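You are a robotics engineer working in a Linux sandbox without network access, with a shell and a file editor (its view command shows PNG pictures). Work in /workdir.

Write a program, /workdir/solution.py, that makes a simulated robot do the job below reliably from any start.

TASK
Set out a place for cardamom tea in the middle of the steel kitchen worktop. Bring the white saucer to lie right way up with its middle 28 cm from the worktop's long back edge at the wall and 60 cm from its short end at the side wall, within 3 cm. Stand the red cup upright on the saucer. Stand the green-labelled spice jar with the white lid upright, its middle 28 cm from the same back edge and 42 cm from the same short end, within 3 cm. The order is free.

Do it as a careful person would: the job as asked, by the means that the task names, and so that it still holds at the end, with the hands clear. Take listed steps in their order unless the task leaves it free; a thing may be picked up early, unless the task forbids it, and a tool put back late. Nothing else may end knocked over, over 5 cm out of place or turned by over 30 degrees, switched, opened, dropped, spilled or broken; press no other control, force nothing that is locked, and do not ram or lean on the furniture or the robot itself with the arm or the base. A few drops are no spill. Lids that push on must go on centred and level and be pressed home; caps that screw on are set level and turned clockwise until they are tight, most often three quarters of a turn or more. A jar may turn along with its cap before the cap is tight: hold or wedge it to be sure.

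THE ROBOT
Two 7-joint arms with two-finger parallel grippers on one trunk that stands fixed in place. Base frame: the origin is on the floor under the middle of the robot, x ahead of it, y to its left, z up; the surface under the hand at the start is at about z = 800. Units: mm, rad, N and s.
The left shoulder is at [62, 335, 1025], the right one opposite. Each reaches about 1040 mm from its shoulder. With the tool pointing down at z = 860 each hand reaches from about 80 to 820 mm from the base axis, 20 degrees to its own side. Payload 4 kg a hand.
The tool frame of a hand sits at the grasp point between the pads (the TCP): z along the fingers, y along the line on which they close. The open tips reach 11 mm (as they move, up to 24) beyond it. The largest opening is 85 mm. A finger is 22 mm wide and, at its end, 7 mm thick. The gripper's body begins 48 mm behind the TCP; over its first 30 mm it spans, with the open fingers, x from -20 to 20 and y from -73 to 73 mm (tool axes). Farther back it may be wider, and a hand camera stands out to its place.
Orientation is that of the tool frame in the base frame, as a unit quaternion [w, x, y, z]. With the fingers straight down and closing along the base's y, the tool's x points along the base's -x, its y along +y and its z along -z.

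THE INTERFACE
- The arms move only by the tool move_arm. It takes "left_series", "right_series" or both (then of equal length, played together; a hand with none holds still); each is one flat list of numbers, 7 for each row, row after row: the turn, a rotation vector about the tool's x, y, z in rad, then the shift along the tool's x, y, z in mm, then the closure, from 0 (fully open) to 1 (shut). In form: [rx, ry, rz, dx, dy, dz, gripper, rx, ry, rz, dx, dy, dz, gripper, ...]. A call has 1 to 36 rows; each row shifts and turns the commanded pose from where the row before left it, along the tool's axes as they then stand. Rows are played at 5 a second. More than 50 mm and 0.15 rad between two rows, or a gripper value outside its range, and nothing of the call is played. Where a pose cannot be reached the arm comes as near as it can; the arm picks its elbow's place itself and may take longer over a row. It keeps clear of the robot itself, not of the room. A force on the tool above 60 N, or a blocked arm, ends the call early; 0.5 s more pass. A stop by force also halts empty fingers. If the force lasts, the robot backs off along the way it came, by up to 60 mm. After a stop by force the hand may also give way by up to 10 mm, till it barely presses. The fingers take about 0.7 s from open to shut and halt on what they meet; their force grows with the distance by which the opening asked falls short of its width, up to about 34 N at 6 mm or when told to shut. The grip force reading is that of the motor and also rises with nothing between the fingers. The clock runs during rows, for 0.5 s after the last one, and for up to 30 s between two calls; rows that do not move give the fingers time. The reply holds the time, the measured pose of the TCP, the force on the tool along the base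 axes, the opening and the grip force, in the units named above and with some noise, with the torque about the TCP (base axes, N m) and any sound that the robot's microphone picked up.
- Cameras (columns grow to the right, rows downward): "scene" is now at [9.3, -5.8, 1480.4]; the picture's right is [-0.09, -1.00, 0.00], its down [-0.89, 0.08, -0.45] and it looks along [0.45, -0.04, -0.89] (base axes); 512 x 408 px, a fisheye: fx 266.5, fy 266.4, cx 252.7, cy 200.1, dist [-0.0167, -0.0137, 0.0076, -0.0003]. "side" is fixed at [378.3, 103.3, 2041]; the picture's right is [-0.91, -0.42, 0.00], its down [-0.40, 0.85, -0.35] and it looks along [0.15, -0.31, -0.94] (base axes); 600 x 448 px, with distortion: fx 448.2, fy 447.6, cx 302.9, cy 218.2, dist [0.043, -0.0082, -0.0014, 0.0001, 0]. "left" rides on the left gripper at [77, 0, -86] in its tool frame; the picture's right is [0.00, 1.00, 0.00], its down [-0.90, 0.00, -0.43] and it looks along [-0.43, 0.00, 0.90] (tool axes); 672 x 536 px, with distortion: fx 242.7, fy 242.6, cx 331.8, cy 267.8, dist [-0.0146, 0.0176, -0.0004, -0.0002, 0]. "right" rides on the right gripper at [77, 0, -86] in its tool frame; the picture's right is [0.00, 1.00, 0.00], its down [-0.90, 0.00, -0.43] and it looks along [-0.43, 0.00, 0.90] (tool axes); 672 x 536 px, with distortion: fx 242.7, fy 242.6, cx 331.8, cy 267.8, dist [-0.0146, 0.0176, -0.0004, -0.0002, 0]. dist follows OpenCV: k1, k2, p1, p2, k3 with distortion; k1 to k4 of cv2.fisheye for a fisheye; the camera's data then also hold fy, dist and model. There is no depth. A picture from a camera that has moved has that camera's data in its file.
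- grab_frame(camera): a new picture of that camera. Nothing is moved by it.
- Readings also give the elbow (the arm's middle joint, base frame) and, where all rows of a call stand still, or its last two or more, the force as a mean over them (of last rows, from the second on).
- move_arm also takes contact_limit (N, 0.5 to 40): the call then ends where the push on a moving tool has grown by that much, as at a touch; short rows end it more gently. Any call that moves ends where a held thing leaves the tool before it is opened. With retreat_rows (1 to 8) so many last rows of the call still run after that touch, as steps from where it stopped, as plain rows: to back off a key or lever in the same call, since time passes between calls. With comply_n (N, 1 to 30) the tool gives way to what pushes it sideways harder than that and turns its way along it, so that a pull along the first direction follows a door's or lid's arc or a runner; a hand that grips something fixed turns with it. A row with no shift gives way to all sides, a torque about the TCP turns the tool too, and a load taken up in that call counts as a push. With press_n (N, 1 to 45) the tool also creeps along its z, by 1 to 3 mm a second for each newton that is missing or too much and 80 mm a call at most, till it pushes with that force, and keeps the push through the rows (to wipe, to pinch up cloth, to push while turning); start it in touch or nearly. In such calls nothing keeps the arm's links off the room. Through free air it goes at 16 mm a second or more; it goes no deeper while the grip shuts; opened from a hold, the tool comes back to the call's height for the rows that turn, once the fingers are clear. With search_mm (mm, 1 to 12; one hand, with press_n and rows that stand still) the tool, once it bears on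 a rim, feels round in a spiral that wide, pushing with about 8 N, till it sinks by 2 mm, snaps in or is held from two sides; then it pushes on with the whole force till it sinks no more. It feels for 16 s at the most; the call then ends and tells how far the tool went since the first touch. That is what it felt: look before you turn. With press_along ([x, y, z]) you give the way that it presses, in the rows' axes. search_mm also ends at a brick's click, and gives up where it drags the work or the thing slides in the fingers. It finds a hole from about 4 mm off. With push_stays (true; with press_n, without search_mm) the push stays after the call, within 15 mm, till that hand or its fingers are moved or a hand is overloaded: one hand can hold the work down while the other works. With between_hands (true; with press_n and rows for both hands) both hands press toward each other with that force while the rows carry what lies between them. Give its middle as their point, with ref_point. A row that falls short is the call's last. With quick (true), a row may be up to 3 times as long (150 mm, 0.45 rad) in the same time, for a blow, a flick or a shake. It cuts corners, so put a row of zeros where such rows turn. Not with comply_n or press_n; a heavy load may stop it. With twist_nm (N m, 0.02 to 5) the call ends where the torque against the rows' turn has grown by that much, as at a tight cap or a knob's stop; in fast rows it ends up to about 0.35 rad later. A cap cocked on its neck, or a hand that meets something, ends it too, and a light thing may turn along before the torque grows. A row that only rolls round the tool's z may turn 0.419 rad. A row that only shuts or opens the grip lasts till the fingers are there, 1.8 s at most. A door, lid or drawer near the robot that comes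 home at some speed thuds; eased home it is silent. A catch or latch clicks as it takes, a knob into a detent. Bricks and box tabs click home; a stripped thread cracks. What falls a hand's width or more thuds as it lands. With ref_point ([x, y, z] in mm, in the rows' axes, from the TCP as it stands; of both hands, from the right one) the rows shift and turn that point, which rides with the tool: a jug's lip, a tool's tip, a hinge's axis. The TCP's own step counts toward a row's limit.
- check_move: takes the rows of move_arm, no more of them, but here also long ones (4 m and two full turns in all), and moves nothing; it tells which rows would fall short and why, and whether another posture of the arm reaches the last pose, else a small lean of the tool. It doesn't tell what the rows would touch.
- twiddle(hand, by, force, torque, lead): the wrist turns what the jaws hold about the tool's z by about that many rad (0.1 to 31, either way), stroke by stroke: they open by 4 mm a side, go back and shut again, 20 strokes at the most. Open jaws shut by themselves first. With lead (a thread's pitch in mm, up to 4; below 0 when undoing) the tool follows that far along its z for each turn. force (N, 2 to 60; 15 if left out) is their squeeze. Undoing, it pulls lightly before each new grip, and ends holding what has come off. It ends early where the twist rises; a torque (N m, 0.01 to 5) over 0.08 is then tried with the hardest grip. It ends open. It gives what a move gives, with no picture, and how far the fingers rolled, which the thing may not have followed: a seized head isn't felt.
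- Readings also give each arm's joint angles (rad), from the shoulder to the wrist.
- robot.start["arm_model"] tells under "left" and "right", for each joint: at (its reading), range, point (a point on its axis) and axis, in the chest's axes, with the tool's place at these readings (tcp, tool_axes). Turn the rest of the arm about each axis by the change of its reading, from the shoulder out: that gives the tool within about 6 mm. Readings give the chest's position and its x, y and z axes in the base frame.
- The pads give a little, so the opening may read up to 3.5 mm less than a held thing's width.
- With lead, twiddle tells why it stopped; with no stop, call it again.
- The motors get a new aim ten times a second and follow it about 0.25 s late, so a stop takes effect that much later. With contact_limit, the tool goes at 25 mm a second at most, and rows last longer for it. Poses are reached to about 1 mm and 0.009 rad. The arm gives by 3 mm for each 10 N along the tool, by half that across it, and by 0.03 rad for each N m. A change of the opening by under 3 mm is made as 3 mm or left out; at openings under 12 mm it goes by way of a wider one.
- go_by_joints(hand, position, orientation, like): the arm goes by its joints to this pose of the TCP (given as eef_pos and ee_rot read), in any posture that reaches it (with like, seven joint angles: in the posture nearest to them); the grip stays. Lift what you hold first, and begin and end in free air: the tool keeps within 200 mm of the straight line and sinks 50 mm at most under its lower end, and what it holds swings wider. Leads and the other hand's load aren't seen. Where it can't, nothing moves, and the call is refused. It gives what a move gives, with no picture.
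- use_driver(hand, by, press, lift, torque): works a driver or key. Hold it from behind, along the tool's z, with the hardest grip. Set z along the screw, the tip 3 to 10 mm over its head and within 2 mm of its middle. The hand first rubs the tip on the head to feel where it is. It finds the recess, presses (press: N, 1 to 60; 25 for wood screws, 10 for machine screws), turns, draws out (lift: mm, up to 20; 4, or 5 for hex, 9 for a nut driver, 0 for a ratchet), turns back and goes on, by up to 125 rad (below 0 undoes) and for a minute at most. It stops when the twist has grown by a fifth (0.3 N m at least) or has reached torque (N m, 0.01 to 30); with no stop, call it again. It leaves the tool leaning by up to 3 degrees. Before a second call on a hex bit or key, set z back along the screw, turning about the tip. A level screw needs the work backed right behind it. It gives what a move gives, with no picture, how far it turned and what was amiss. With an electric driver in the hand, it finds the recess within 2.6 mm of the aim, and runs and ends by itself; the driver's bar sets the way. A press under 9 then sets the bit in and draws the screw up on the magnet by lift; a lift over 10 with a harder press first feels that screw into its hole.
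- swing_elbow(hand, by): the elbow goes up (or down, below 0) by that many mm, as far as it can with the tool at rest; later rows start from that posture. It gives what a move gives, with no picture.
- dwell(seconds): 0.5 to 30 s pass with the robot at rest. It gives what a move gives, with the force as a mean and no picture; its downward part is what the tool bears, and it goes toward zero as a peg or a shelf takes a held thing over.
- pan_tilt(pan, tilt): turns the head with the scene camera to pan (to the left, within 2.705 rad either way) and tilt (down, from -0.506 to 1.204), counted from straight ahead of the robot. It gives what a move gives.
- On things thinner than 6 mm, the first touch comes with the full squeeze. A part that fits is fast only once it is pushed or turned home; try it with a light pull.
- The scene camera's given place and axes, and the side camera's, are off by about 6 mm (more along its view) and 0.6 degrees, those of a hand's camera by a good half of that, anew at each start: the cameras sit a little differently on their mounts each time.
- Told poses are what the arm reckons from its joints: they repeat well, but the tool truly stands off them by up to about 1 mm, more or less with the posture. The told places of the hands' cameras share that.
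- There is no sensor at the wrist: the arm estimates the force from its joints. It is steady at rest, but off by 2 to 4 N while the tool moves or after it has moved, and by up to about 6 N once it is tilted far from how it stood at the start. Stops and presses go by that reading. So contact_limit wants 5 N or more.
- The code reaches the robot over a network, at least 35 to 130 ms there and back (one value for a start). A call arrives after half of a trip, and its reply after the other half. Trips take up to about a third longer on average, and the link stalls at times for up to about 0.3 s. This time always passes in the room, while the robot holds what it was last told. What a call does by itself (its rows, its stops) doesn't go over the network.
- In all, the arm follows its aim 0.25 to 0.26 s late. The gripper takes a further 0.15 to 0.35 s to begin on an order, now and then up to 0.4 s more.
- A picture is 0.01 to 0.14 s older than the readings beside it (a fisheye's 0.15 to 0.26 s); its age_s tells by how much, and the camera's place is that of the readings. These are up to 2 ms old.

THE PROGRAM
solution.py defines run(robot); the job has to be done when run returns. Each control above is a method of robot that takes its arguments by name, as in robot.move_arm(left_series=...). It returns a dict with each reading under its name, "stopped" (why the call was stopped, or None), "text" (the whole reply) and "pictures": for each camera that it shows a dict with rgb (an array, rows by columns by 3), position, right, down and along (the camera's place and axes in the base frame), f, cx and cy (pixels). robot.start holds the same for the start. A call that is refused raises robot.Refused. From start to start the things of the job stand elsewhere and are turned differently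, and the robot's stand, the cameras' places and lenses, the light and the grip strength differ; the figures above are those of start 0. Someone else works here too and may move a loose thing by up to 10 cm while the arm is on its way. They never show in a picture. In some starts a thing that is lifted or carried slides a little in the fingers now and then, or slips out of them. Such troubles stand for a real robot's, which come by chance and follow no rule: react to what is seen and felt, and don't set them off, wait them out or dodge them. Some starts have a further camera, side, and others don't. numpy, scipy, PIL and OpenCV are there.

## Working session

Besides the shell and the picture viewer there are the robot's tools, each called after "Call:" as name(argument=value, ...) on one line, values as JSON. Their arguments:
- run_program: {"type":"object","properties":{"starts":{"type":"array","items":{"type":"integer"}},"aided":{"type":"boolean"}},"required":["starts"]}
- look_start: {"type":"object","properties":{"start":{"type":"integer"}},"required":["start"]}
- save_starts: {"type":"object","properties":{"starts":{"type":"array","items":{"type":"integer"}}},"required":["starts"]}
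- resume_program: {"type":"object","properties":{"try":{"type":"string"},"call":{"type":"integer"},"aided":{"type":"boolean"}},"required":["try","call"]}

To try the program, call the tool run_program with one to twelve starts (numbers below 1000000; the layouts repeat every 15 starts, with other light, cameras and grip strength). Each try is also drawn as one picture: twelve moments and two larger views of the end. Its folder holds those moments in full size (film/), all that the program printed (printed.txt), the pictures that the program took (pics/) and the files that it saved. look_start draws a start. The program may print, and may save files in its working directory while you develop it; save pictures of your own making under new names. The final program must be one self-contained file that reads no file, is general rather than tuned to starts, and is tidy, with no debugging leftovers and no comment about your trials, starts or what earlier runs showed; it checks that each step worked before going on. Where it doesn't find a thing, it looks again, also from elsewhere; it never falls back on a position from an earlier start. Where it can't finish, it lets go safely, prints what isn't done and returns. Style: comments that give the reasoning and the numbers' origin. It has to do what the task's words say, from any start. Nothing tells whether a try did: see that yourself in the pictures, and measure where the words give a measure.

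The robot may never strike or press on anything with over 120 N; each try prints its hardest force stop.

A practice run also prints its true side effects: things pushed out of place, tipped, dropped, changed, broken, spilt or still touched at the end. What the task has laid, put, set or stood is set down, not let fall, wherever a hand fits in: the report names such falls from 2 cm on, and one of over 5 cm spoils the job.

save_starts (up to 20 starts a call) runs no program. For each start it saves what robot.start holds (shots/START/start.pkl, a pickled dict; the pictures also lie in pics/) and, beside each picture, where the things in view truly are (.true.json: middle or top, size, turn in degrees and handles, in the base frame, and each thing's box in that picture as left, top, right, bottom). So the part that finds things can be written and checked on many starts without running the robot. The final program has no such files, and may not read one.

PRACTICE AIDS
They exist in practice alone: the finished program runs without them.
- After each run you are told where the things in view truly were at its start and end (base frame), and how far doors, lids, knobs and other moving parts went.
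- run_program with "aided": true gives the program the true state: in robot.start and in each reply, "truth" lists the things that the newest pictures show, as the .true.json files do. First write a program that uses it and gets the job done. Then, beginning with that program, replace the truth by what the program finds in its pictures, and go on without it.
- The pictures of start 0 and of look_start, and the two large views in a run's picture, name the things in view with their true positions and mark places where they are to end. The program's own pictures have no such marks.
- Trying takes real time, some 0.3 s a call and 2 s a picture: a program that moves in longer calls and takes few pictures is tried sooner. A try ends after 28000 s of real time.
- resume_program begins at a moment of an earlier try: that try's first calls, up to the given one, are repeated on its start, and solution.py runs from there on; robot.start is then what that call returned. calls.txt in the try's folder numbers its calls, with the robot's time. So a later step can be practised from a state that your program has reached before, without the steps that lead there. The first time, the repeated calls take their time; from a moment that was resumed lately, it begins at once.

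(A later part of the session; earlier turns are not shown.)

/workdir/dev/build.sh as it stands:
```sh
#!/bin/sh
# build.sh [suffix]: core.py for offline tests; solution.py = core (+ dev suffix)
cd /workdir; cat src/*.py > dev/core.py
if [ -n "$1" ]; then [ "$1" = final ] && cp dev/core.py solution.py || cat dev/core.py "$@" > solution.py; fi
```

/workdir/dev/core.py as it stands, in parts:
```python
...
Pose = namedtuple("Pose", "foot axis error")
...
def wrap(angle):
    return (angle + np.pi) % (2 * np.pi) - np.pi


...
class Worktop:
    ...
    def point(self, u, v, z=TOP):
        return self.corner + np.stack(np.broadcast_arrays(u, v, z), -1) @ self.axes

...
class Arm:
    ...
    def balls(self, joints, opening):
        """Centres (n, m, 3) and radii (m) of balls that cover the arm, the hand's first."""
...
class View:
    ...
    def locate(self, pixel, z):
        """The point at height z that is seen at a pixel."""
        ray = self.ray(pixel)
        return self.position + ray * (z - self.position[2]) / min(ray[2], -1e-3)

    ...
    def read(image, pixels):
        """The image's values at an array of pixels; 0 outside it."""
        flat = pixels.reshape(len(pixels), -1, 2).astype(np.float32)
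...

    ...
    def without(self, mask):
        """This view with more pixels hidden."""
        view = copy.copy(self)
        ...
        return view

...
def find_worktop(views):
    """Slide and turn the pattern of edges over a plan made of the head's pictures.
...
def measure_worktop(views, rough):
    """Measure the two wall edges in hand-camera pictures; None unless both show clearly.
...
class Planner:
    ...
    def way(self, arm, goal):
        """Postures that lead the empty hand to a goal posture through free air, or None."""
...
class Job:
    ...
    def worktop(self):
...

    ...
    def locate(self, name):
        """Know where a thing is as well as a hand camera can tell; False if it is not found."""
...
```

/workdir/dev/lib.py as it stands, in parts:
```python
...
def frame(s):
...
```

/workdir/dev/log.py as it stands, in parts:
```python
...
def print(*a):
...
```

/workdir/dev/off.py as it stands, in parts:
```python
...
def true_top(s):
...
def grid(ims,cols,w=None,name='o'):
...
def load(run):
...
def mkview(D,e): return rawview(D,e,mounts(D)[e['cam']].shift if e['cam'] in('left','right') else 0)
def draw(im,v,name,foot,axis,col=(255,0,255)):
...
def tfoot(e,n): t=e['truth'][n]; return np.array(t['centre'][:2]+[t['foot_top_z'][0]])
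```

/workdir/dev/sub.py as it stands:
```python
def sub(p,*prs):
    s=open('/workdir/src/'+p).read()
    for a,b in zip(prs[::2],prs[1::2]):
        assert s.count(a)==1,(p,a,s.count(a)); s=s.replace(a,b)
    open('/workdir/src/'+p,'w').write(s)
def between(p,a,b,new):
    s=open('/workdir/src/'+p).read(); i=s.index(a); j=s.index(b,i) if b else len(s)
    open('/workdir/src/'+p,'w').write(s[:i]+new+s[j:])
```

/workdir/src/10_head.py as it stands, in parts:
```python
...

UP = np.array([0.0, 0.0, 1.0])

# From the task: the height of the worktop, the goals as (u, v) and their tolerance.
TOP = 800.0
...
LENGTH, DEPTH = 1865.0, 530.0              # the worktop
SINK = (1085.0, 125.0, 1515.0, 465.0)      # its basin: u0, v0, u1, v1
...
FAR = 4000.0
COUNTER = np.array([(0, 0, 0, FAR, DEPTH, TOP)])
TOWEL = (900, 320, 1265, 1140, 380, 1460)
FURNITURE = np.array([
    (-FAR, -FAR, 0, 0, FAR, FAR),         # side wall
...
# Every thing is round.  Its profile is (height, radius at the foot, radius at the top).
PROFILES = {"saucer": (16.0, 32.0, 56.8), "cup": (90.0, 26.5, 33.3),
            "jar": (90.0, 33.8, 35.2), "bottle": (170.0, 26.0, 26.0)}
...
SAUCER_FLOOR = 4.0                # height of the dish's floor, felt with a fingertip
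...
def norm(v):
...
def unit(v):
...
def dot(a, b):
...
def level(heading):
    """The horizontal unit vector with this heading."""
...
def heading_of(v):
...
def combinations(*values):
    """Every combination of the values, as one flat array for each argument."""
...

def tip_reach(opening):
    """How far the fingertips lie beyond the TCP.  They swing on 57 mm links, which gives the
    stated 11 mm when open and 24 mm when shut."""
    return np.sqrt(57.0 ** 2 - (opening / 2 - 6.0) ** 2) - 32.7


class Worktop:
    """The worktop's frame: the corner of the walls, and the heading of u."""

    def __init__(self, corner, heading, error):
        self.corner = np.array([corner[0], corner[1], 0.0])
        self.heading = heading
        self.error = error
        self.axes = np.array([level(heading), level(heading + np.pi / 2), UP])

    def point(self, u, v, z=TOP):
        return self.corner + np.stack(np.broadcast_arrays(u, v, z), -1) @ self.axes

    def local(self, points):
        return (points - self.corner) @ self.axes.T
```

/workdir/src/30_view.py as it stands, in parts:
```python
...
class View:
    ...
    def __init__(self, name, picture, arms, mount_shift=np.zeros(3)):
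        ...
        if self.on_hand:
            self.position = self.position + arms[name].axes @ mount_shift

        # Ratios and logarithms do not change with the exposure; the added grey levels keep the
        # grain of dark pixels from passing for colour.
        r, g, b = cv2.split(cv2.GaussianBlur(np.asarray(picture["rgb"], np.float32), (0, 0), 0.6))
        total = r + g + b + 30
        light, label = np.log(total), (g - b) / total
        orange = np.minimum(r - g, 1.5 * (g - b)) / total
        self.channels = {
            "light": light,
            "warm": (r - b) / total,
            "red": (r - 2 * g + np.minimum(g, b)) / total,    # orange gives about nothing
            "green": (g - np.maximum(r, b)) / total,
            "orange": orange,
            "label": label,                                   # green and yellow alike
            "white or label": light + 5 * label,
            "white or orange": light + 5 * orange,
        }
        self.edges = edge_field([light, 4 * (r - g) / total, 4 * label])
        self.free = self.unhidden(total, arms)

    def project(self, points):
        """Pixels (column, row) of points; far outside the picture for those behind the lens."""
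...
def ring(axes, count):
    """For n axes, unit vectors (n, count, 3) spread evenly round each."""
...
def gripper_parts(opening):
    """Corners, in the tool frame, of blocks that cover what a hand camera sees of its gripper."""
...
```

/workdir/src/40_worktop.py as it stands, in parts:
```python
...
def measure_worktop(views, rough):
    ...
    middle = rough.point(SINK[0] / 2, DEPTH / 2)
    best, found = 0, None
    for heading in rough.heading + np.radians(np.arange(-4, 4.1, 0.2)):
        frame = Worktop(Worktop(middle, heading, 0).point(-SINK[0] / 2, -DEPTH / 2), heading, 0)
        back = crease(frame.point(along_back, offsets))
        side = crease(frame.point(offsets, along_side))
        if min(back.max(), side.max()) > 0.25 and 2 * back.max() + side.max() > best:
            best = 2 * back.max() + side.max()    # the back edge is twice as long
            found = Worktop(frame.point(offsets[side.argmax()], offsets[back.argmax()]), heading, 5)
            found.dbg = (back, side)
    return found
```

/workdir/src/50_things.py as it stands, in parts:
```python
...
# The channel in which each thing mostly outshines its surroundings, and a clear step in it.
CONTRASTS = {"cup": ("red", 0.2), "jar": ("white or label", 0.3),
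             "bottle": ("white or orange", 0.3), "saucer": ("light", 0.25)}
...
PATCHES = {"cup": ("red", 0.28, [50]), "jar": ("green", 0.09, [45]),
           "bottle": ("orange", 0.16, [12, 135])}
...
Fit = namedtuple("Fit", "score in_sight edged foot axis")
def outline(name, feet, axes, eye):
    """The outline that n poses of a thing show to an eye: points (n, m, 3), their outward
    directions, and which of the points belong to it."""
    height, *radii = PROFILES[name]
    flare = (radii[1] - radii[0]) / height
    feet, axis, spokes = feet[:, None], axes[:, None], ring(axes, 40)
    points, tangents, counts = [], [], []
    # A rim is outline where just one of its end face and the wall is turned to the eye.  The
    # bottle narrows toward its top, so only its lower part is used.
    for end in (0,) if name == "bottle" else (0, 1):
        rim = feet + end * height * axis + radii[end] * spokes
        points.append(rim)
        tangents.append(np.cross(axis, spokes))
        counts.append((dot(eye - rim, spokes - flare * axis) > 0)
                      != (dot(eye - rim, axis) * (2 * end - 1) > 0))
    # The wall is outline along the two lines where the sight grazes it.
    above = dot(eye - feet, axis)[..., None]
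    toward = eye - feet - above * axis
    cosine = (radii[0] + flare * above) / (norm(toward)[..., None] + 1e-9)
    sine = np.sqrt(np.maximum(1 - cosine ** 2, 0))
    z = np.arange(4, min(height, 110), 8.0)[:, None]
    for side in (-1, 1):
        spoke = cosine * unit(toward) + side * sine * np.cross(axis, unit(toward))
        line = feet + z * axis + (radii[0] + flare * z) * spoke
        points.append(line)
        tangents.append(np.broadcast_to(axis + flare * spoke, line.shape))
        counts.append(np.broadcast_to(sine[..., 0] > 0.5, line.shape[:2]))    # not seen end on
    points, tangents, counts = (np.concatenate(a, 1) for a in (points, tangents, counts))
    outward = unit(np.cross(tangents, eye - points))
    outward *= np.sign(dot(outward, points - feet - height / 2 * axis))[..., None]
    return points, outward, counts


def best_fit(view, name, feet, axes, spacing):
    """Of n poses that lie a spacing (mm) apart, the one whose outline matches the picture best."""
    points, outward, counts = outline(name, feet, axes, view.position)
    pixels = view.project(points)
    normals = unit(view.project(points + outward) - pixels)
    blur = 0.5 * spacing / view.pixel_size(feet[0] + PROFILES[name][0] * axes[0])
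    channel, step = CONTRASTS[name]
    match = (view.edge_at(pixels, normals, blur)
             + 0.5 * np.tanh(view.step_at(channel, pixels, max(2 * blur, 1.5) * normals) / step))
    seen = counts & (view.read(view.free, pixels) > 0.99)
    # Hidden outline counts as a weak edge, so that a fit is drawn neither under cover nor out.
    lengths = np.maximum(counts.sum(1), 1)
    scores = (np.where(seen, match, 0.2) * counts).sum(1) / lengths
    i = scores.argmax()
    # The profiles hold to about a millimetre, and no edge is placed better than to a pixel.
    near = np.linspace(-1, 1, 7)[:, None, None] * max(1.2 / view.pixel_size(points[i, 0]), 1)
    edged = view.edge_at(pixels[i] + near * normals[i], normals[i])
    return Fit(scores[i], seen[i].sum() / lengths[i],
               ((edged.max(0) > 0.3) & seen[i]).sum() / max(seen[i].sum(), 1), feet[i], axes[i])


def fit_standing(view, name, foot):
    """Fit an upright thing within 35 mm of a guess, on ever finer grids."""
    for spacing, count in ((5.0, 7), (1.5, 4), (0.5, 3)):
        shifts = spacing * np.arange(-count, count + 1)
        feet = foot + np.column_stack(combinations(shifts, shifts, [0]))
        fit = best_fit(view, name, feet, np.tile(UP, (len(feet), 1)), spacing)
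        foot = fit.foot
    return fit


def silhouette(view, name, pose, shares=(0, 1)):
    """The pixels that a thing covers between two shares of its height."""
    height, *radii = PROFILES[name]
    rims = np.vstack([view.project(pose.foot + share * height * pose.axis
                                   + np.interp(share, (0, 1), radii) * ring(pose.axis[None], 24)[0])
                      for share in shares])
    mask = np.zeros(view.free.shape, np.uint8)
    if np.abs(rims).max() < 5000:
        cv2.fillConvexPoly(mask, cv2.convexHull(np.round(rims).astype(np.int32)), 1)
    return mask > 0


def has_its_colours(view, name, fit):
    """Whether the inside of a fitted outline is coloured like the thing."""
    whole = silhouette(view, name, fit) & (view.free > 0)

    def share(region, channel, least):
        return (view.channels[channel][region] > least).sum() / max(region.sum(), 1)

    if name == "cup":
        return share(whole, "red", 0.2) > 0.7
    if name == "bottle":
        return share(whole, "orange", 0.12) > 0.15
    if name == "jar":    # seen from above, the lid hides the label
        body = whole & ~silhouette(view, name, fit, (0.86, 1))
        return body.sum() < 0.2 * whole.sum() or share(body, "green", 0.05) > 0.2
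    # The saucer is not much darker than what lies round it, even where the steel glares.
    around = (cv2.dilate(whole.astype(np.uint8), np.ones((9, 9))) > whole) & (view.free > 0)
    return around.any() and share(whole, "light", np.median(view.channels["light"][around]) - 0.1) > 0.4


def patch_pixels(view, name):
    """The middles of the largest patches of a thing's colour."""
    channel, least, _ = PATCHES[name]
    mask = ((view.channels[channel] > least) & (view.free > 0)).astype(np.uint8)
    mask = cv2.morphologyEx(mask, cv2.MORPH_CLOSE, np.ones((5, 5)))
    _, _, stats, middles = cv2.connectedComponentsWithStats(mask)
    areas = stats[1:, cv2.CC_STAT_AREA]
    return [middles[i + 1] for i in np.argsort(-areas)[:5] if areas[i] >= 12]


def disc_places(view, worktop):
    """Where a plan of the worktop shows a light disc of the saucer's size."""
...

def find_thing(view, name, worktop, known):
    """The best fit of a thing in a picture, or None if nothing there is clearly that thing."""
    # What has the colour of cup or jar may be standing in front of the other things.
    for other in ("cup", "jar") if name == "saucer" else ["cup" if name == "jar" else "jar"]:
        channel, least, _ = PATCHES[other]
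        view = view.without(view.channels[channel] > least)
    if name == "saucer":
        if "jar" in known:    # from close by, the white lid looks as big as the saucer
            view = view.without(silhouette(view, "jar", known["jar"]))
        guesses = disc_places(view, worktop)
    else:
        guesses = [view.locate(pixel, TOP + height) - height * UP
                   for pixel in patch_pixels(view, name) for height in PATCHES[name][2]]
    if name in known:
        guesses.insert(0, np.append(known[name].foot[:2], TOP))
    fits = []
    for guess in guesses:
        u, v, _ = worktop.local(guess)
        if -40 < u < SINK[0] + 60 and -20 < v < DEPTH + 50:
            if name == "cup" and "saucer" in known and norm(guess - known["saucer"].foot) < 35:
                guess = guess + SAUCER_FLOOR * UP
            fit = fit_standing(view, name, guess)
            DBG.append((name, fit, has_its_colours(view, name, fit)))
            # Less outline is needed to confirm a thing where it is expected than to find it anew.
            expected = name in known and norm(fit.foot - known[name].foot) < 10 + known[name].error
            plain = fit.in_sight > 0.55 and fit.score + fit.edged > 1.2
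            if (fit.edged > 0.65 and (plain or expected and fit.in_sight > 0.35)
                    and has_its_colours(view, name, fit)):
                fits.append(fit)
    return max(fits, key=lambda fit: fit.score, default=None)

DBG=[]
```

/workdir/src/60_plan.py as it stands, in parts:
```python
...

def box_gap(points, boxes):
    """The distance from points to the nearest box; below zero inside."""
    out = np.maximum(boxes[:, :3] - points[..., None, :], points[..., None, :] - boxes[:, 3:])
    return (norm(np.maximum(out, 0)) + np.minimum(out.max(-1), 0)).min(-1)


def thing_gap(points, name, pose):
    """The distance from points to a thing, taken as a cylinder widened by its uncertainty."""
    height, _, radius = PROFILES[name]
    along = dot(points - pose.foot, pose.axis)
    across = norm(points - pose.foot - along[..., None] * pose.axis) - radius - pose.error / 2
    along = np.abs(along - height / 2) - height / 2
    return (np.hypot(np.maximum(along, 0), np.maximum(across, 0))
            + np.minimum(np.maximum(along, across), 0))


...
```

```bash
cd /workdir/dev; cat > e.py <<'E'
from sub import *
sub('10_head.py','"cup": (90.0, 26.5, 33.3)','"cup": (90.0, 28.5, 33.3)',
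'''class Worktop:''','''def spot_of(name, pose):
    """The point of the worktop under a thing's middle."""
    return (pose.foot + PROFILES[name][0] / 2 * pose.axis) * FLAT + TOP * UP


def foot_on(name, spot, axis):
    """The foot of a thing with this axis that rests on level ground, its middle over a spot."""
    height, foot_radius, top_radius = PROFILES[name]
    slant = norm(axis * FLAT)
    rise = np.maximum(foot_radius * slant, top_radius * slant - height * axis[..., 2])
    return spot - height / 2 * axis * FLAT + rise[..., None] * UP


def clearance(name, pose):
    """How far a thing's lowest point is above the worktop."""
    return (pose.foot - foot_on(name, TOP * UP, pose.axis))[2]


def lying_axis(name, heading):
    """The axis of a thing that lies on its side; its wider top lifts that end a little."""
    height, foot_radius, top_radius = PROFILES[name]
    return unit(level(heading) + (top_radius - foot_radius) / height * UP)


def upright(pose):
    return pose.axis[2] > np.cos(np.radians(5))


class Worktop:''',
'''UP = np.array([0.0, 0.0, 1.0])
''','''UP = np.array([0.0, 0.0, 1.0])
FLAT = 1 - UP    # as a factor, it keeps a vector's horizontal part
''')
between('50_things.py','def fit_standing','def silhouette','''def fit_shifted(view, name, foot, axis=UP, ways=np.eye(3)[:2]):
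    """Fit a thing within 35 mm of a guess along two ways, on ever finer grids."""
    for spacing, count in ((5.0, 7), (1.5, 4), (0.5, 3)):
        shifts = spacing * np.arange(-count, count + 1)
        feet = foot + np.column_stack(combinations(shifts, shifts)) @ ways
        fit = best_fit(view, name, feet, np.tile(axis, (len(feet), 1)), spacing)
        foot = fit.foot
    return fit


def fit_fallen(view, name, spot, propped):
    """Fits of a thing that lies near a spot, or that may be propped at any angle by the saucer.
    An outline hardly tells top from foot, so there is one fit for each way round."""
    def best(spots, axes, spacing):
        return best_fit(view, name, foot_on(name, spots, axes), axes, spacing)

    def near(fit, spacing):
        steps = np.arange(-3, 4) * spacing
        x, y, swing, lean = combinations(steps, steps, steps / 40, steps[1:-1] / 30 if propped else 0)
        axes = unit(level(heading_of(fit.axis) + swing) * np.cos(np.arcsin(fit.axis[2]) + lean)[:, None]
                    + UP * np.sin(np.arcsin(fit.axis[2]) + lean)[:, None])
        return best(spot_of(name, fit) * FLAT + np.column_stack([x, y, spot[2] + 0 * x]), axes, spacing)

    steps = np.arange(-28.0, 29.0, 7.0)
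    x, y, heading = combinations(steps, steps, np.radians(np.arange(0, 360, 15)))
    spots = spot + np.column_stack([x, y, 0 * x])
    lying = best(spots, lying_axis(name, heading), 7.0)
    rough = [lying, best(spot_of(name, lying), lying.axis[None] * (-1, -1, 1), 7.0)]
    if propped:
        rough.append(best(spots, unit(UP + 0.25 * level(heading)), 7.0))
    return [near(near(fit, 2.5), 0.8) for fit in rough]


''')
between('50_things.py','''    if name == "cup":
        return share(whole''','def patch_pixels','''    if name == "cup":    # a faint red will do: its inside is nearly black
        return share(whole, "red", 0.1) > 0.7
    if name == "bottle":
        return share(whole, "orange", 0.12) > 0.07
    if name == "jar":
        lid, body = (whole & silhouette(view, name, fit, part) for part in ((0.86, 1), (0, 0.86)))
        if dot(view.position - fit.foot, fit.axis) > PROFILES[name][0]:
            body &= ~lid    # from straight above, nothing is left of it
        else:
            lid &= ~body
        return share(lid, "green", 0.07) < 0.45 and (body.sum() < 0.2 * whole.sum()
                                                     or share(body, "green", 0.05) > 0.2)
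    # The saucer is not much darker than what lies round it, even where the steel glares.
    around = (cv2.dilate(whole.astype(np.uint8), np.ones((9, 9))) > whole) & (view.free > 0)
    return (around.any()
            and share(whole, "light", np.median(view.channels["light"][around]) - 0.1) > 0.4)


''')
between('50_things.py','def find_thing',None,'''def find_thing(view, name, worktop, known):
    """The best fit of a thing in a picture, or None if nothing there is clearly that thing."""
    # What has the colour of cup or jar may be standing in front of the other things.
    for other in ("cup", "jar") if name == "saucer" else ["cup" if name == "jar" else "jar"]:
        channel, least, _ = PATCHES[other]
        view = view.without(view.channels[channel] > least)
    if name == "saucer":
        if "jar" in known:    # from close by, the white lid looks as big as the saucer
            view = view.without(silhouette(view, "jar", known["jar"]))
        spots = disc_places(view, worktop)
    else:
        spots = [view.locate(pixel, TOP + height) - height * UP
                 for pixel in patch_pixels(view, name) for height in PATCHES[name][2]]
    old = known.get(name)
    spots += [spot_of(name, old)] if old else []
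    spots = [spot for spot in spots if box_gap(worktop.local(spot), WORK_AREA) < 50]

    def off_saucer(spot):
        return norm(spot - known["saucer"].foot) if "saucer" in known and name != "saucer" else FAR

    def expected(fit):
        return old is not None and norm(fit.foot - old.foot) < 10 + old.error

    def likeliest(fits):
        # Less outline is needed to confirm a thing where it is expected than to find it anew.
        fits = [fit for fit in fits if fit.edged > 0.65 and fit.in_sight > 0.35
                and (expected(fit) or fit.in_sight > 0.55 and fit.score + fit.edged > 1.2)
                and has_its_colours(view, name, fit)]
        return max(fits, key=lambda fit: fit.score + 0.15 * expected(fit), default=None)

    spots = [spot + SAUCER_FLOOR * UP * (off_saucer(spot) < 35) for spot in spots]
    fits = [fit_shifted(view, name, spot) for spot in spots]
    standing = likeliest(fits)
    if name in ("cup", "jar") and not (standing and standing.edged > 0.85):
        for spot in spots[:2] + spots[2:][-1:]:    # the largest patches and where it was
            # Things seldom fall, so that has to explain the picture clearly better.
            fits += [fit._replace(score=fit.score - 0.15)
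                     for fit in fit_fallen(view, name, spot, off_saucer(spot) < 95)]
    return likeliest(fits)


''')
sub('10_head.py','''COUNTER = np.array([(0, 0, 0, FAR, DEPTH, TOP)])
''','''COUNTER = np.array([(0, 0, 0, FAR, DEPTH, TOP)])
WORK_AREA = np.array([(0, 0, 0, SINK[0], DEPTH, FAR)])    # over the worktop, up to the basin
''','''def tip_reach''','''def box_gap(points, boxes):
    """The distance from points to the nearest box; below zero inside."""
    out = np.maximum(boxes[:, :3] - points[..., None, :], points[..., None, :] - boxes[:, 3:])
    return (norm(np.maximum(out, 0)) + np.minimum(out.max(-1), 0)).min(-1)


def tip_reach''')
between('60_plan.py','def box_gap','def thing_gap','')
E
python e.py; ./build.sh; cat > t14.py <<'E'
# in-hand fit against the truth
from off import *
import sys
for r in sorted(glob.glob('../runs/00[45]*')):
    D=load(r.split('/')[-1]);o=[];ref=None
    for e in D['log']:
        if e['by']!='carry': ref=None; continue
        v=mkview(D,e);a=v.arms[e['cam']]
        n=min(('cup','jar'),key=lambda n:norm(a.position-e['truth'][n]['centre']))
        if ref is None: ref=(tfoot(e,n)-a.position)@a.axes,UP@a.axes;o.append('|'+n);continue
        foot,axis=a.position+a.axes@ref[0],a.axes@ref[1];ways=np.array([axis,np.cross(a.axes[:,1],axis)])
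        f=fit_shifted(v,n,foot,axis,ways);err=ways@(f.foot-tfoot(e,n));sl=ways@(tfoot(e,n)-foot)
        o.append(f"{err[0]:.0f},{err[1]:.0f}"+(f"(s{sl[0]:.0f})" if abs(sl[0])>3 else '')+(f"E{f.edged:.1f}" if f.edged<.7 else ''))
    print(D['s'],*o[:30])
E
python t14.py
```

```text
0 |cup -6,-1 -5,-1 -3,-1 -6,-0 -6,0 -4,-1
12
5 |jar 2,-1 1,-1 4,-0 3,-0 2,-0 -18,-4E0.5 |cup -28,5E0.6 -31,5E0.5 -36,6E0.7 20,1(s3) -33,5E0.6 20,0(s3)
30
31 |jar -13,-3E0.6 -13,-3E0.5 1,-1 -24,-5E0.3 -12,-4E0.6 -12,-3 |cup -3,-1 -3,-1 -2,-1 -3,-2 -3,-2 -3,-1
32 |jar -23,-4E0.5 -24,-4E0.6 -24,-5E0.6 -23,-5E0.6 -23,-5E0.5 -24,-4E0.5 |cup -30,2E0.6 -35,3E0.6 -31,3E0.6 17,-1 -35,6E0.7 -22,5
34 |jar -3,-1 -2,0(s-34) -2,-0(s-34) 0,-1(s-33) 1,-1(s-34) 1,-1(s-34) |cup 6,2 -39,3E0.6 -43,4(s4)E0.6 7,2(s4) -40,4(s4)E0.7 5,2(s4)
36 |jar -2,-1E0.7 -2,-1 -1,-3(s-7) 3,1(s-7)E0.6 4,2(s-7)E0.6 -3,-5(s-6)E0.7 |cup -4,-2 2,-2(s-26) 2,-2(s-25) -3,-3(s-26) -3,-2(s-25) 2,-2(s-25)
37 |jar -25,-7E0.4 -24,-6E0.4 2,3(s-35)E0.3 -4,2(s-35)E0.3 -1,1(s-35)E0.3 -4,-1(s-35)E0.3 |jar -4,4E0.6 -26,4E0.6 -4,4 -34,5E0.6 -4,4E0.6 -4,4E0.7
40 |cup -4,-1 -5,-2 -4,-1 -3,-1 -3,-1 -4,-2 |jar -2,-2 -2,-2 -1,-1 -7,-8E0.6 -6,-8E0.7 -6,-8E0.6
42 |jar 13,-30E0.4 -4,-7E0.7 |jar -5,-11E0.7 -3,-9 |jar 1,0 2,1 |jar -2,-4 2,0 |jar 1,1 -8,-15(s-10)E0.5 |jar -6,-8E0.7 1,1 |jar -4,-6 -1,-2(s-6) -6,-8E0.6 -5,-9E0.7 -4,-6 -6,-8 |cup -4,-2 -4,-2 -4,-2 -4,-2
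44 |jar -0,1 0,2 -0,2 -0,1 11,30(s-38)E0.5 |cup -3,-0 -2,-1 -4,0 -4,-0 -3,-1 -3,-1
```

```bash
cd /workdir/dev; cat > e.py <<'E'
from sub import *
between('50_things.py','def fit_shifted','def fit_fallen','''def fit_standing(view, name, foot):
    """Fit an upright thing within 35 mm of a guess, on ever finer grids."""
    for spacing, count in ((4.0, 9), (1.3, 4), (0.4, 3)):
        shifts = spacing * np.arange(-count, count + 1)
        feet = foot + np.column_stack(combinations(shifts, shifts, 0))
        fit = best_fit(view, name, feet, UP, spacing)
        foot = fit.foot
    return fit


def fit_held(view, name, pose, closing):
    """Fit a thing that may have slid from a pose between pads that close along a direction."""
    view = copy.copy(view)
    view.free = np.ones_like(view.free)    # its rim is in front of the fingers
    sight = unit(pose.foot + PROFILES[name][0] * pose.axis - view.position)
    # Along the sight a shift shows only in the size, so the steps may be longer that way.
    ways = np.array([2 * sight, np.cross(sight, closing), closing])
    foot = pose.foot
    for spacing, counts in ((1.8, (10, 14, 1)), (0.6, (3, 3, 2))):
        steps = combinations(*(np.arange(-count, count + 1) for count in counts))
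        fit = best_fit(view, name, foot + spacing * np.column_stack(steps) @ ways, pose.axis, spacing)
        foot = fit.foot
    return fit


''')
sub('50_things.py','fit_shifted(view, name, spot)','fit_standing(view, name, spot)',
'''    points, outward, counts = outline(name, feet, axes, view.position)
''','''    feet, axes = np.broadcast_arrays(np.atleast_2d(feet), axes)
    points, outward, counts = outline(name, feet, axes, view.position)
''','lying.axis[None] *','lying.axis *')
E
python e.py; ./build.sh; sed -i 's/f=fit_shifted(v,n,foot,axis,ways)/f=fit_held(v,n,Pose(foot,axis,0),a.axes[:,1])/' t14.py; python t14.py
```

```text
0 |cup -4,-1 0,-1 -3,-1 -4,-1 -4,-0 -3,-2
12
5 |jar -1,-1 -1,-1 -1,-1 -0,-1 -1,-1 -1,-1 |cup -0,-1 -1,-1 1,-1 -4,0(s3) 0,-1 -4,2(s3)
30
31 |jar -0,-1 -1,-0 0,-1 0,-1 0,-1 -0,-2 |cup 0,-2 0,-1 -1,-2 1,-3 1,-2 0,-2
32 |jar -2,-1 -2,-1 -0,-1 -3,-3 -18,-3E0.5 -17,-4E0.4 |cup -8,1E0.7 -8,1E0.6 -11,1 -5,-0E0.7 -3,2 -2,2
34 |jar -1,-0 -2,0(s-34) -3,0(s-34) 0,-1(s-33) 0,-1(s-34) 0,-1(s-34) |cup -0,-2 -0,-2 -1,-1(s4) -0,-1(s4) -8,3(s4) -1,-2(s4)
36 |jar 1,2 0,2 7,5(s-7)E0.7 8,5(s-7)E0.7 7,5(s-7) 7,4(s-6) |cup 0,-1 2,-2(s-26) 2,-2(s-25) 1,-1(s-26) 2,-2(s-25) 2,-2(s-25)
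37 |jar 8,3E0.5 8,4E0.6 39,19(s-35)E0.4 22,29(s-35)E0.3 44,18(s-35)E0.4 42,17(s-35)E0.4 |jar 1,-0 0,-0 1,-1 0,-1 1,-1 1,-1
40 |cup 1,-0 0,-0 -0,-0 0,-0 -0,-1 -0,-1 |jar 0,1 0,1 -0,1 1,1 0,0 -1,-3
42 |jar 1,0 3,2 |jar 1,0 3,2 |jar 1,1 2,1 |jar 0,-0 2,1 |jar 1,0 5,-3(s-10)E0.7 |jar 1,0 2,2 |jar 0,0 1,0(s-6) 1,-0 1,-1 1,-0 1,-1 |cup 1,-2 -0,-1 1,-2 1,-1
44 |jar 0,1 -1,1 -0,1 -1,2 5,24(s-38)E0.3 |cup 1,-0 1,-0 1,0 1,0 1,0 1,-0
```

```bash
cd /workdir/dev; python - <<'E'
s=open('t14.py').read()
s=s.replace("import sys\n","import sys\nims=[]\n").replace("    print(D['s'],*o[:30])","""        if norm(err)>5 and a.opening<80:
            im=v.rgb.copy();draw(im,v,n,f.foot,axis);im=im[200:480,190:470].copy();cv2.putText(im,f"{D['s']}#{e['n']} {o[-1]} t{e['truth'][n]['tilt']}",(2,14),0,.45,(255,255,0));ims.append(im)
grid(ims[::2][:10],5)""")
open('t14b.py','w').write(s)
E
python t14b.py
```

```text
(no output)
```

View /workdir/pics/o.png

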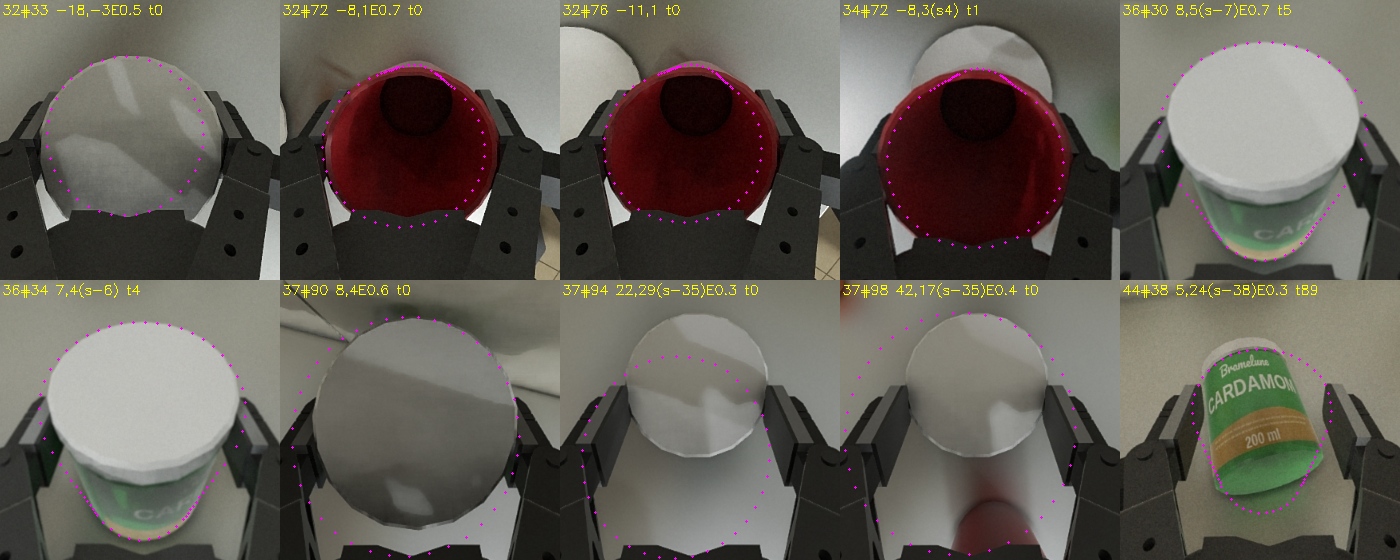

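```bash
cd /workdir/dev; cat > e.py <<'E'
from sub import *
between('30_view.py','    def unhidden','    @staticmethod','''    def covered_by(self, bodies):
        """The pixels that convex bodies cover, each given by points on its surface."""
        mask = np.zeros(self.channels["light"].shape, np.uint8)
        for pixels in map(self.project, bodies):
            if np.abs(pixels).max() < 5000:
                cv2.fillConvexPoly(mask, cv2.convexHull(np.round(pixels).astype(np.int32)), 1)
        return mask > 0

    def unhidden(self, total, arms):
        """1 where a pixel shows the room, 0 where it shows the robot or the fisheye's black rim."""
        free = np.ones(total.shape, np.float32)
        if self.fisheye:
            free = cv2.erode(free * (cv2.blur(total, (9, 9)) > 50), np.ones((15, 15)))
        for side, arm in arms.items():
            if side == self.name:
                bodies = gripper_parts(arm)
            else:
                (centres,), radii = arm.balls(arm.joints, arm.opening)
                spokes = ring(unit(centres - self.position), 12)
                bodies = centres[:, None] + radii[:, None, None] * spokes
            free[self.covered_by(bodies)] = 0
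        return free

''')
between('30_view.py','def gripper_parts','class Mount','''def gripper_parts(arm, fingers=True):
    """Corners of blocks that cover what a hand camera sees of its own gripper."""
    tip, half = tip_reach(arm.opening), arm.opening / 2
    # Each block is its half width along the tool's x, and its corners (y, z) on one side.
    palm = (33, [(0, -58), (24, -58), (30, -85), (0, -85)])
    lever = (21, [(half - 2, tip - 40), (half + 16, tip - 40), (24, -80), (4, -80)])
    link = (17, [(half - 1, tip - 34), (half + 27, tip - 42), (72, -72), (half, -72)])
    pad = (14, [(half - 2.5, tip + 2), (half + 10, tip + 2),
                (half + 12, tip - 40), (half - 2.5, tip - 40)])
    blocks = [[(x, side * y, z) for y, z in corners for x in (-width, width)]
              for width, corners in [palm, lever] + [link, pad] * fingers for side in (-1, 1)]
    return arm.position + np.array(blocks) @ arm.axes.T


''')
between('50_things.py','def fit_held','def fit_fallen','''def fit_held(view, name, pose, arm):
    """Fit a thing that may have slid from this pose in an arm's fingers."""
    view = copy.copy(view)    # its rim is in front of the fingers, so they hide nothing
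    view.free = np.float32(~view.covered_by(gripper_parts(arm, fingers=False)))
    sight = unit(pose.foot + PROFILES[name][0] * pose.axis - view.position)
    # Along the sight a shift shows only in the size, so the steps may be longer that way.
    ways = np.array([2 * sight, np.cross(sight, arm.axes[:, 1]), arm.axes[:, 1]])
    fit = pose
    for spacing, counts in ((1.8, (10, 13, 2)), (0.6, (4, 4, 3))):
        steps = spacing * np.column_stack(combinations(*(np.arange(-n, n + 1) for n in counts)))
        fit = best_fit(view, name, fit.foot + steps @ ways, pose.axis, spacing)
    return fit


''')
between('50_things.py','    rims = np.vstack([view.project(pose.foot','def has_its_colours','''    spokes = ring(pose.axis[None], 24)[0]
    rims = [pose.foot + share * height * pose.axis + np.interp(share, (0, 1), radii) * spokes
            for share in shares]
    return view.covered_by([np.vstack(rims)])


''')
E
python e.py; ./build.sh; sed -i 's/,a.axes\[:,1\]);err/,a);err/' t14.py; time python t14.py
```

```text
0 |cup -4,-1 -4,-1 -4,-1 -8,-1 -4,-0 -4,-1
12
5 |jar -1,-1 -1,-1 -1,-1 -0,-1 -1,-1 -1,-1 |cup -4,2 -8,2 1,-1 -4,0(s3) -0,2 -1,1(s3)
30
31 |jar -0,-1 -1,-0 0,-1 0,-1 -1,-2 -0,-2 |cup -3,-2 -3,-1 0,-2 -3,-2 -3,-2 -4,-1
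32 |jar -2,-1 -2,-1 -0,-1 -3,-3 -3,-2 -1,-1 |cup -9,2 -8,3 -9,3 -9,3 -8,4 -8,3
34 |jar -1,-0 -2,0(s-34) -3,0(s-34) 0,-1(s-33) 0,-1(s-34) 0,-1(s-34) |cup -4,0 -3,-0 -4,-1(s4) -8,3(s4) -8,3(s4) -8,3(s4)
36 |jar 1,2 0,2 4,-0(s-7) 5,1(s-7) 4,-0(s-7) 3,-1(s-6) |cup -8,1 2,-2(s-26) 2,-2(s-25) 1,-1(s-26) -9,0(s-25) 2,-2(s-25)
37 |jar -5,-1E0.5 -4,0E0.6 12,-0(s-35)E0.3 9,1(s-35)E0.5 9,3(s-35)E0.4 10,1(s-35)E0.4 |jar 0,-1 -0,-1 1,-1 0,-1 1,-1 1,-1
40 |cup -8,-2 -8,-3 -8,-2 0,-0 -8,-2 -8,-2 |jar 0,1 0,1 -0,1 1,1 0,0 -0,-1
42 |jar 1,0 2,2 |jar 1,0 2,0 |jar 0,0 2,1 |jar 1,-1 2,1 |jar 1,0 5,-3(s-10) |jar 1,0 2,2 |jar 1,-0 0,-1(s-6) 1,-0 1,-1 1,-0 1,-1 |cup -8,1 -8,1 -8,1 1,-1
44 |jar 0,1 -1,1 -0,1 -1,2 5,24(s-38)E0.3 |cup 1,-0 1,-0 -7,-1 -8,-1 -7,-1 -7,-2
real	0m34.499s
user	0m34.221s
sys	0m1.918s
```

```bash
cd /workdir/dev; sed -i 's/((1.8, (10, 13, 2)), (0.6, (4, 4, 3)))/((1.8, (10, 12, 2)), (0.6, (9, 6, 4)))/' ../src/50_things.py; ./build.sh; python t14.py | grep -v "^42\|^12\|^30"; cat > t15.py <<'E'
# frame accuracy at the two goals
from off import *
import sys
for r in sys.argv[1:]:
    D=load(r.split('/')[-1]);T=true_top(D['s'])
    hv=[mkview(D,e) for e in D['log'][:3]];rough,share=find_worktop(hv);o=[]
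    f=lambda w:np.r_[T.local(w.point(510,280))[:2]-(510,280),np.degrees(wrap(w.heading-T.heading))].round(1)
    V=[mkview(D,e) for e in D['log'] if e['cam'] in('left','right') and e['by'] in('hand_view','check')][:8]
    for k in(1,3,8):
        m=measure_worktop(V[:k],rough);o.append(f(m) if m else None)
    print(D['s'],round(share,2),f(rough),*o,T.local(V[0].position).round())
E
python t15.py ../runs/00[45]*
```

```text
0 |cup -4,-1 -4,-1 -4,-1 -8,-1 -4,-0 -4,-1
5 |jar -1,-1 -1,-1 -1,-1 -0,-1 -1,-1 -1,-1 |cup -4,2 -8,2 1,-1 3,0(s3) -7,3 -1,1(s3)
31 |jar -0,-1 -1,-0 0,-1 1,-1 0,-1 -0,-2 |cup 2,-2 -3,-1 0,-2 1,-3 -3,-2 -4,-1
32 |jar -2,-1 -2,-1 -0,-1 -3,-3 -0,-2 -1,-1 |cup -9,2 -8,3 -9,3 -9,3 0,3 1,3
34 |jar -1,-0 -2,0(s-34) -3,0(s-34) 0,-1(s-33) 0,-1(s-34) 0,-1(s-34) |cup -4,0 -3,-0 -1,-1(s4) -8,3(s4) -1,1(s4) -8,3(s4)
36 |jar 1,2 0,2 4,-0(s-7) 5,1(s-7) 4,-0(s-7) 3,-1(s-6) |cup -8,1 2,-2(s-26) -9,0(s-25) 1,-1(s-26) -9,0(s-25) 2,-2(s-25)
37 |jar -4,-1E0.7 -3,0 8,1(s-35)E0.5 8,1(s-35)E0.6 7,2(s-35)E0.6 9,1(s-35)E0.4 |jar 1,-0 0,-0 1,-1 0,-1 1,-1 1,-1
40 |cup -9,-2 -9,-2 -8,-2 -8,-2 -9,-2 -9,-3 |jar 0,1 0,1 -0,1 1,1 0,0 -0,-1
44 |jar 0,1 -1,1 -0,1 -1,2 -2,17(s-38)E0.4 |cup -8,-1 1,-0 -9,-1 -8,-1 -7,-1 -8,-2
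0 0.44 [  0. -10.   0.] [ 2.1 -1.9 -0.2] [ 2.9 -0.1  0.2] [3. 1. 0.] [ 244.  418. 1186.]
12 0.29 [29.9 -9.6  0. ] [2.9 7.4 0. ] [ 5.   8.6 -0.2] [3.9 6.4 0. ] [ 265.  503. 1260.]
5 0.2 [  3.9 -30.4   1. ] [ 2.8  0.7 -0.8] [ 2.5  3.5 -0.4] [ 2.3  4.3 -0.2] [ 317.  438. 1189.]
30 0.3 [10. 10.  0.] [-1.   6.8  0.2] [0. 6. 0.] [ 0.   3.1 -0.2] [ 234.  421. 1193.]
31 0.39 [ 0. 10.  0.] [1.9 8.8 0.4] [1.9 8.8 0.4] [0.9 6.7 0.6] [ 316.  466. 1184.]
32 0.39 [-10.   0.   0.] [-0.  -1.1  0.2] [-0.  -2.1  0.2] [ 0.  -2.9 -0.2] [ 309.  478. 1258.]
34 0.55 [ 3.8 12.9 -0.5] [ 6.7  3.7 -0.1] [ 4.7  3.7 -0.1] [ 5.7  3.7 -0.1] [ 236.  419. 1187.]
36 0.46 [ 9.9 10.4  0. ] [ 4.   2.8 -0.6] None None [ 260.  502. 1251.]
37 0.36 [10.  0.  0.] [4. 3. 0.] [3.9 2.9 0.2] [3. 3. 0.] [ 244.  414. 1180.]
40 0.41 [9.9 0.4 0. ] [ 3.   6.6 -0.2] [ 3.   4.6 -0.2] [ 3.   4.6 -0.2] [ 264.  503. 1257.]
42 0.29 [ 22.7 -18.7   1. ] [1.  4.9 0. ] [ 0.1  3.1 -0.2] [-1.   0.9  0. ] [ 277.  495. 1257.]
44 0.43 [9.9 0.4 0. ] [7.8 3.2 0.4] [8.8 3.2 0.4] [10.9  5.3  0.2] [ 264.  500. 1254.]
```

```bash
cd /workdir/dev; cat > e.py <<'E'
from sub import *
sub('50_things.py','''    directions, and which of the points belong to it."""''','''    directions, and the share of the outline's apparent length that each point stands for."""''',
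'tangents.append(np.cross(axis, spokes))','tangents.append(np.cross(axis, spokes) * 2 * np.pi * radii[end] / spokes.shape[1])',
'np.broadcast_to(axis + flare * spoke, line.shape)','np.broadcast_to(8 * (axis + flare * spoke), line.shape)',
'''    outward = unit(np.cross(tangents, eye - points))
    outward *= np.sign(dot(outward, points - feet - height / 2 * axis))[..., None]
    return points, outward, counts
''','''    outward = np.cross(tangents, eye - points)
    outward *= np.sign(dot(outward, points - feet - height / 2 * axis))[..., None]
    lengths = counts * norm(outward) / dot(eye - points, eye - points)
    return points, unit(outward), lengths / (lengths.sum(1, keepdims=True) + 1e-9)
''','points, outward, counts = outline(name, feet, axes, view.position)','points, outward, shares = outline(name, feet, axes, view.position)',
'seen = counts & (view.read(view.free, pixels) > 0.99)','seen = view.read(view.free, pixels) > 0.99',
'''    lengths = np.maximum(counts.sum(1), 1)
    scores = (np.where(seen, match, 0.2) * counts).sum(1) / lengths
''','''    scores = dot(np.where(seen, match, 0.2), shares)
''','''    return Fit(scores[i], seen[i].sum() / lengths[i],
               ((edged.max(0) > 0.3) & seen[i]).sum() / max(seen[i].sum(), 1), feet[i], axes[i])
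''','''    in_sight = shares[i, seen[i]].sum()
    return Fit(scores[i], in_sight, shares[i, seen[i] & edged].sum() / (in_sight + 1e-9),
               feet[i], axes[i])
''','near * normals[i], normals[i])\n','near * normals[i], normals[i]).max(0) > 0.3\n')
sub('40_worktop.py','''            found = Worktop(frame.point(offsets[side.argmax()], offsets[back.argmax()]), heading, 5)
            found.dbg = (back, side)
''','''            u, v = offsets[[side.argmax(), back.argmax()]] - 3    # it is darkest 3 mm off the wall
            found = Worktop(frame.point(u, v), heading, 5.0)
''')
E
python e.py; ./build.sh; sed -i 's/pts\[c\]/pts[c>0]/' off.py; python t14.py | grep -v "^42\|^12\|^30"
```

```text
0 |cup -4,-1 -4,-1 -4,-1 -8,-1 -4,-0 -4,-1
5 |jar -1,-1 -1,-1 -1,-1 -0,-1 -1,-1 -1,-1 |cup -8,3 -8,3 1,-1 3,0(s3) -4,0 1,-1(s3)
31 |jar -0,-1 -1,-0 0,-1 1,-1 0,-1 -0,-2 |cup 2,-2 0,-1 -3,-1 1,-3 -7,5 -6,5
32 |jar -2,-1 -2,-1 -0,-1 -3,-3 -0,-2 -1,-1 |cup -9,2 -1,-2 -9,3 -9,3 -6,6 -6,5
34 |jar -1,-0 -2,0(s-34) -3,0(s-34) 0,-1(s-33) 0,-1(s-34) 0,-1(s-34) |cup -8,2 -7,3 -1,-1(s4) 1,-2(s4) -8,3(s4) -1,-2(s4)
36 |jar 1,2 0,2 4,-0(s-7) 3,-1(s-7) 4,-0(s-7) 2,-2(s-6) |cup -8,1 2,-2(s-26) 2,-2(s-25) 1,-1(s-26) -9,0(s-25) 2,-2(s-25)
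37 |jar -4,-1E0.7 -3,0 8,1(s-35)E0.5 8,1(s-35)E0.6 7,2(s-35)E0.6 9,1(s-35)E0.4 |jar 1,-0 0,-0 1,-1 0,-1 1,-1 1,-1
40 |cup -9,-2 -9,-2 -8,-2 -8,-2 -9,-2 -9,-3 |jar 0,1 0,1 -0,1 -0,-0 0,0 -0,-1
44 |jar 0,1 -1,1 -0,1 -1,1 -3,17(s-38)E0.4 |cup -8,-1 1,-0 -9,-1 -8,-1 -7,-1 -8,-2
```

```bash
cd /workdir/dev; cat > t16.py <<'E'
from off import *
ims=[]
for r,N in(('005_start40',None),('005_start32',76)):
    D=load(r);e=D['by'][N] if N else [e for e in D['log'] if e['by']=='carry'][2]
    v=mkview(D,e);a=v.arms[e['cam']];ft=tfoot(e,'cup');f=fit_held(v,'cup',Pose(ft,UP,0),a);print(f[:3],(f.foot-ft)@a.axes,(ft+65*UP-a.position)@a.axes)
    im=v.rgb.copy();draw(im,v,'cup',f.foot,UP);draw(im,v,'cup',ft,UP,(0,255,0))
    m=v.covered_by(gripper_parts(a,False));cv2.drawContours(im,cv2.findContours(m.astype(np.uint8),1,1)[0],-1,(0,255,255),1)
    g=lambda x:np.dstack([np.clip(x*255,0,255).astype(np.uint8)]*3)
    ims+=[i[220:470,210:460] for i in(im,g(v.channels['red']*1.5),g(norm(v.edges[.4])))]
grid(ims,6)
E
python t16.py
```

```text
(np.float64(1.1595831280534148), np.float64(0.9999999995091802), np.float64(0.9999999989999998)) [-4.74 -0.17  6.96] [-0.12  0.16  3.28]
(np.float64(0.5062235336033344), np.float64(0.5650872377642635), np.float64(0.9314687267025274)) [-6.07  0.18  7.52] [-4.28  0.07  0.24]
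```

View /workdir/pics/o.png

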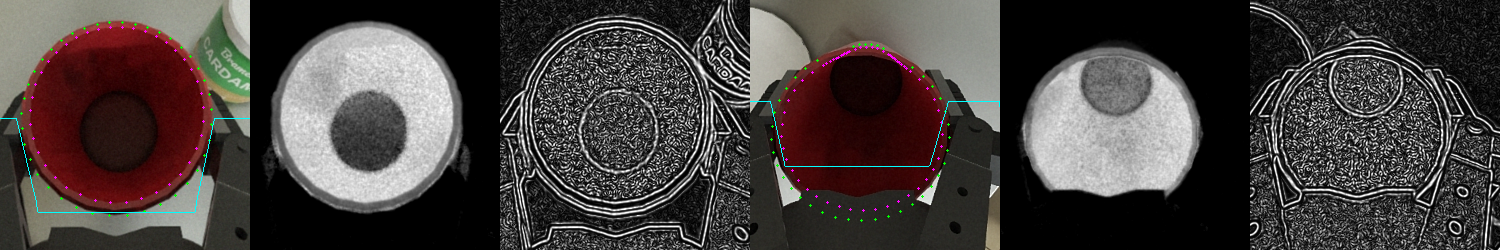

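```bash
cd /workdir/dev; cat > e.py <<'E'
from sub import *
sub('30_view.py','''        orange = np.minimum''','''        red = (r - 2 * g + np.minimum(g, b)) / total          # orange gives about nothing
        orange = np.minimum''','''            "red": (r - 2 * g + np.minimum(g, b)) / total,    # orange gives about nothing
''','''            "red": red,
            "any red": np.minimum(red, 0.2),                  # the cup's pale rim and inside alike
''')
sub('50_things.py','"cup": ("red", 0.2), "jar": ("white','"cup": ("any red", 0.08), "jar": ("white')
E
python e.py; ./build.sh; python t14.py | grep -o "|cup[^|]*"; python ev.py 3 ../runs/005*
```

```text
|cup -4,-1 -4,-1 -4,-1 -4,-1 -4,-0 -4,-1
|cup -0,-1 -1,-0 1,-1 3,0(s3) 1,-1 1,-1(s3)
|cup 2,-2 0,-1 0,-2 1,-3 1,-2 2,-2
|cup -0,-2 1,-1 -1,-1 1,-1 -1,3 1,0
|cup -0,-2 -0,-2 -1,-1(s4) 1,-2(s4) 3,-1(s4) -1,-2(s4)
|cup 0,-1 2,-2(s-26) 2,-2(s-25) 1,-1(s-26) 2,-2(s-25) 2,-2(s-25)
|cup 1,-0 0,-0 -0,-0 0,-0 -0,-1 1,-1 
|cup -0,-1 -0,-1 1,-2 1,-1
|cup 1,-0 1,-0 1,0 1,0 1,0 1,-0Traceback (most recent call last):
  File "/workdir/dev/ev.py", line 16, in <module>
    core.DBG.clear(); f=find_thing(v,n,top,known); lim=max(2*v.error_at(T[n].foot),8)
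    ^^^^^^^^
AttributeError: module 'core' has no attribute 'DBG'
```

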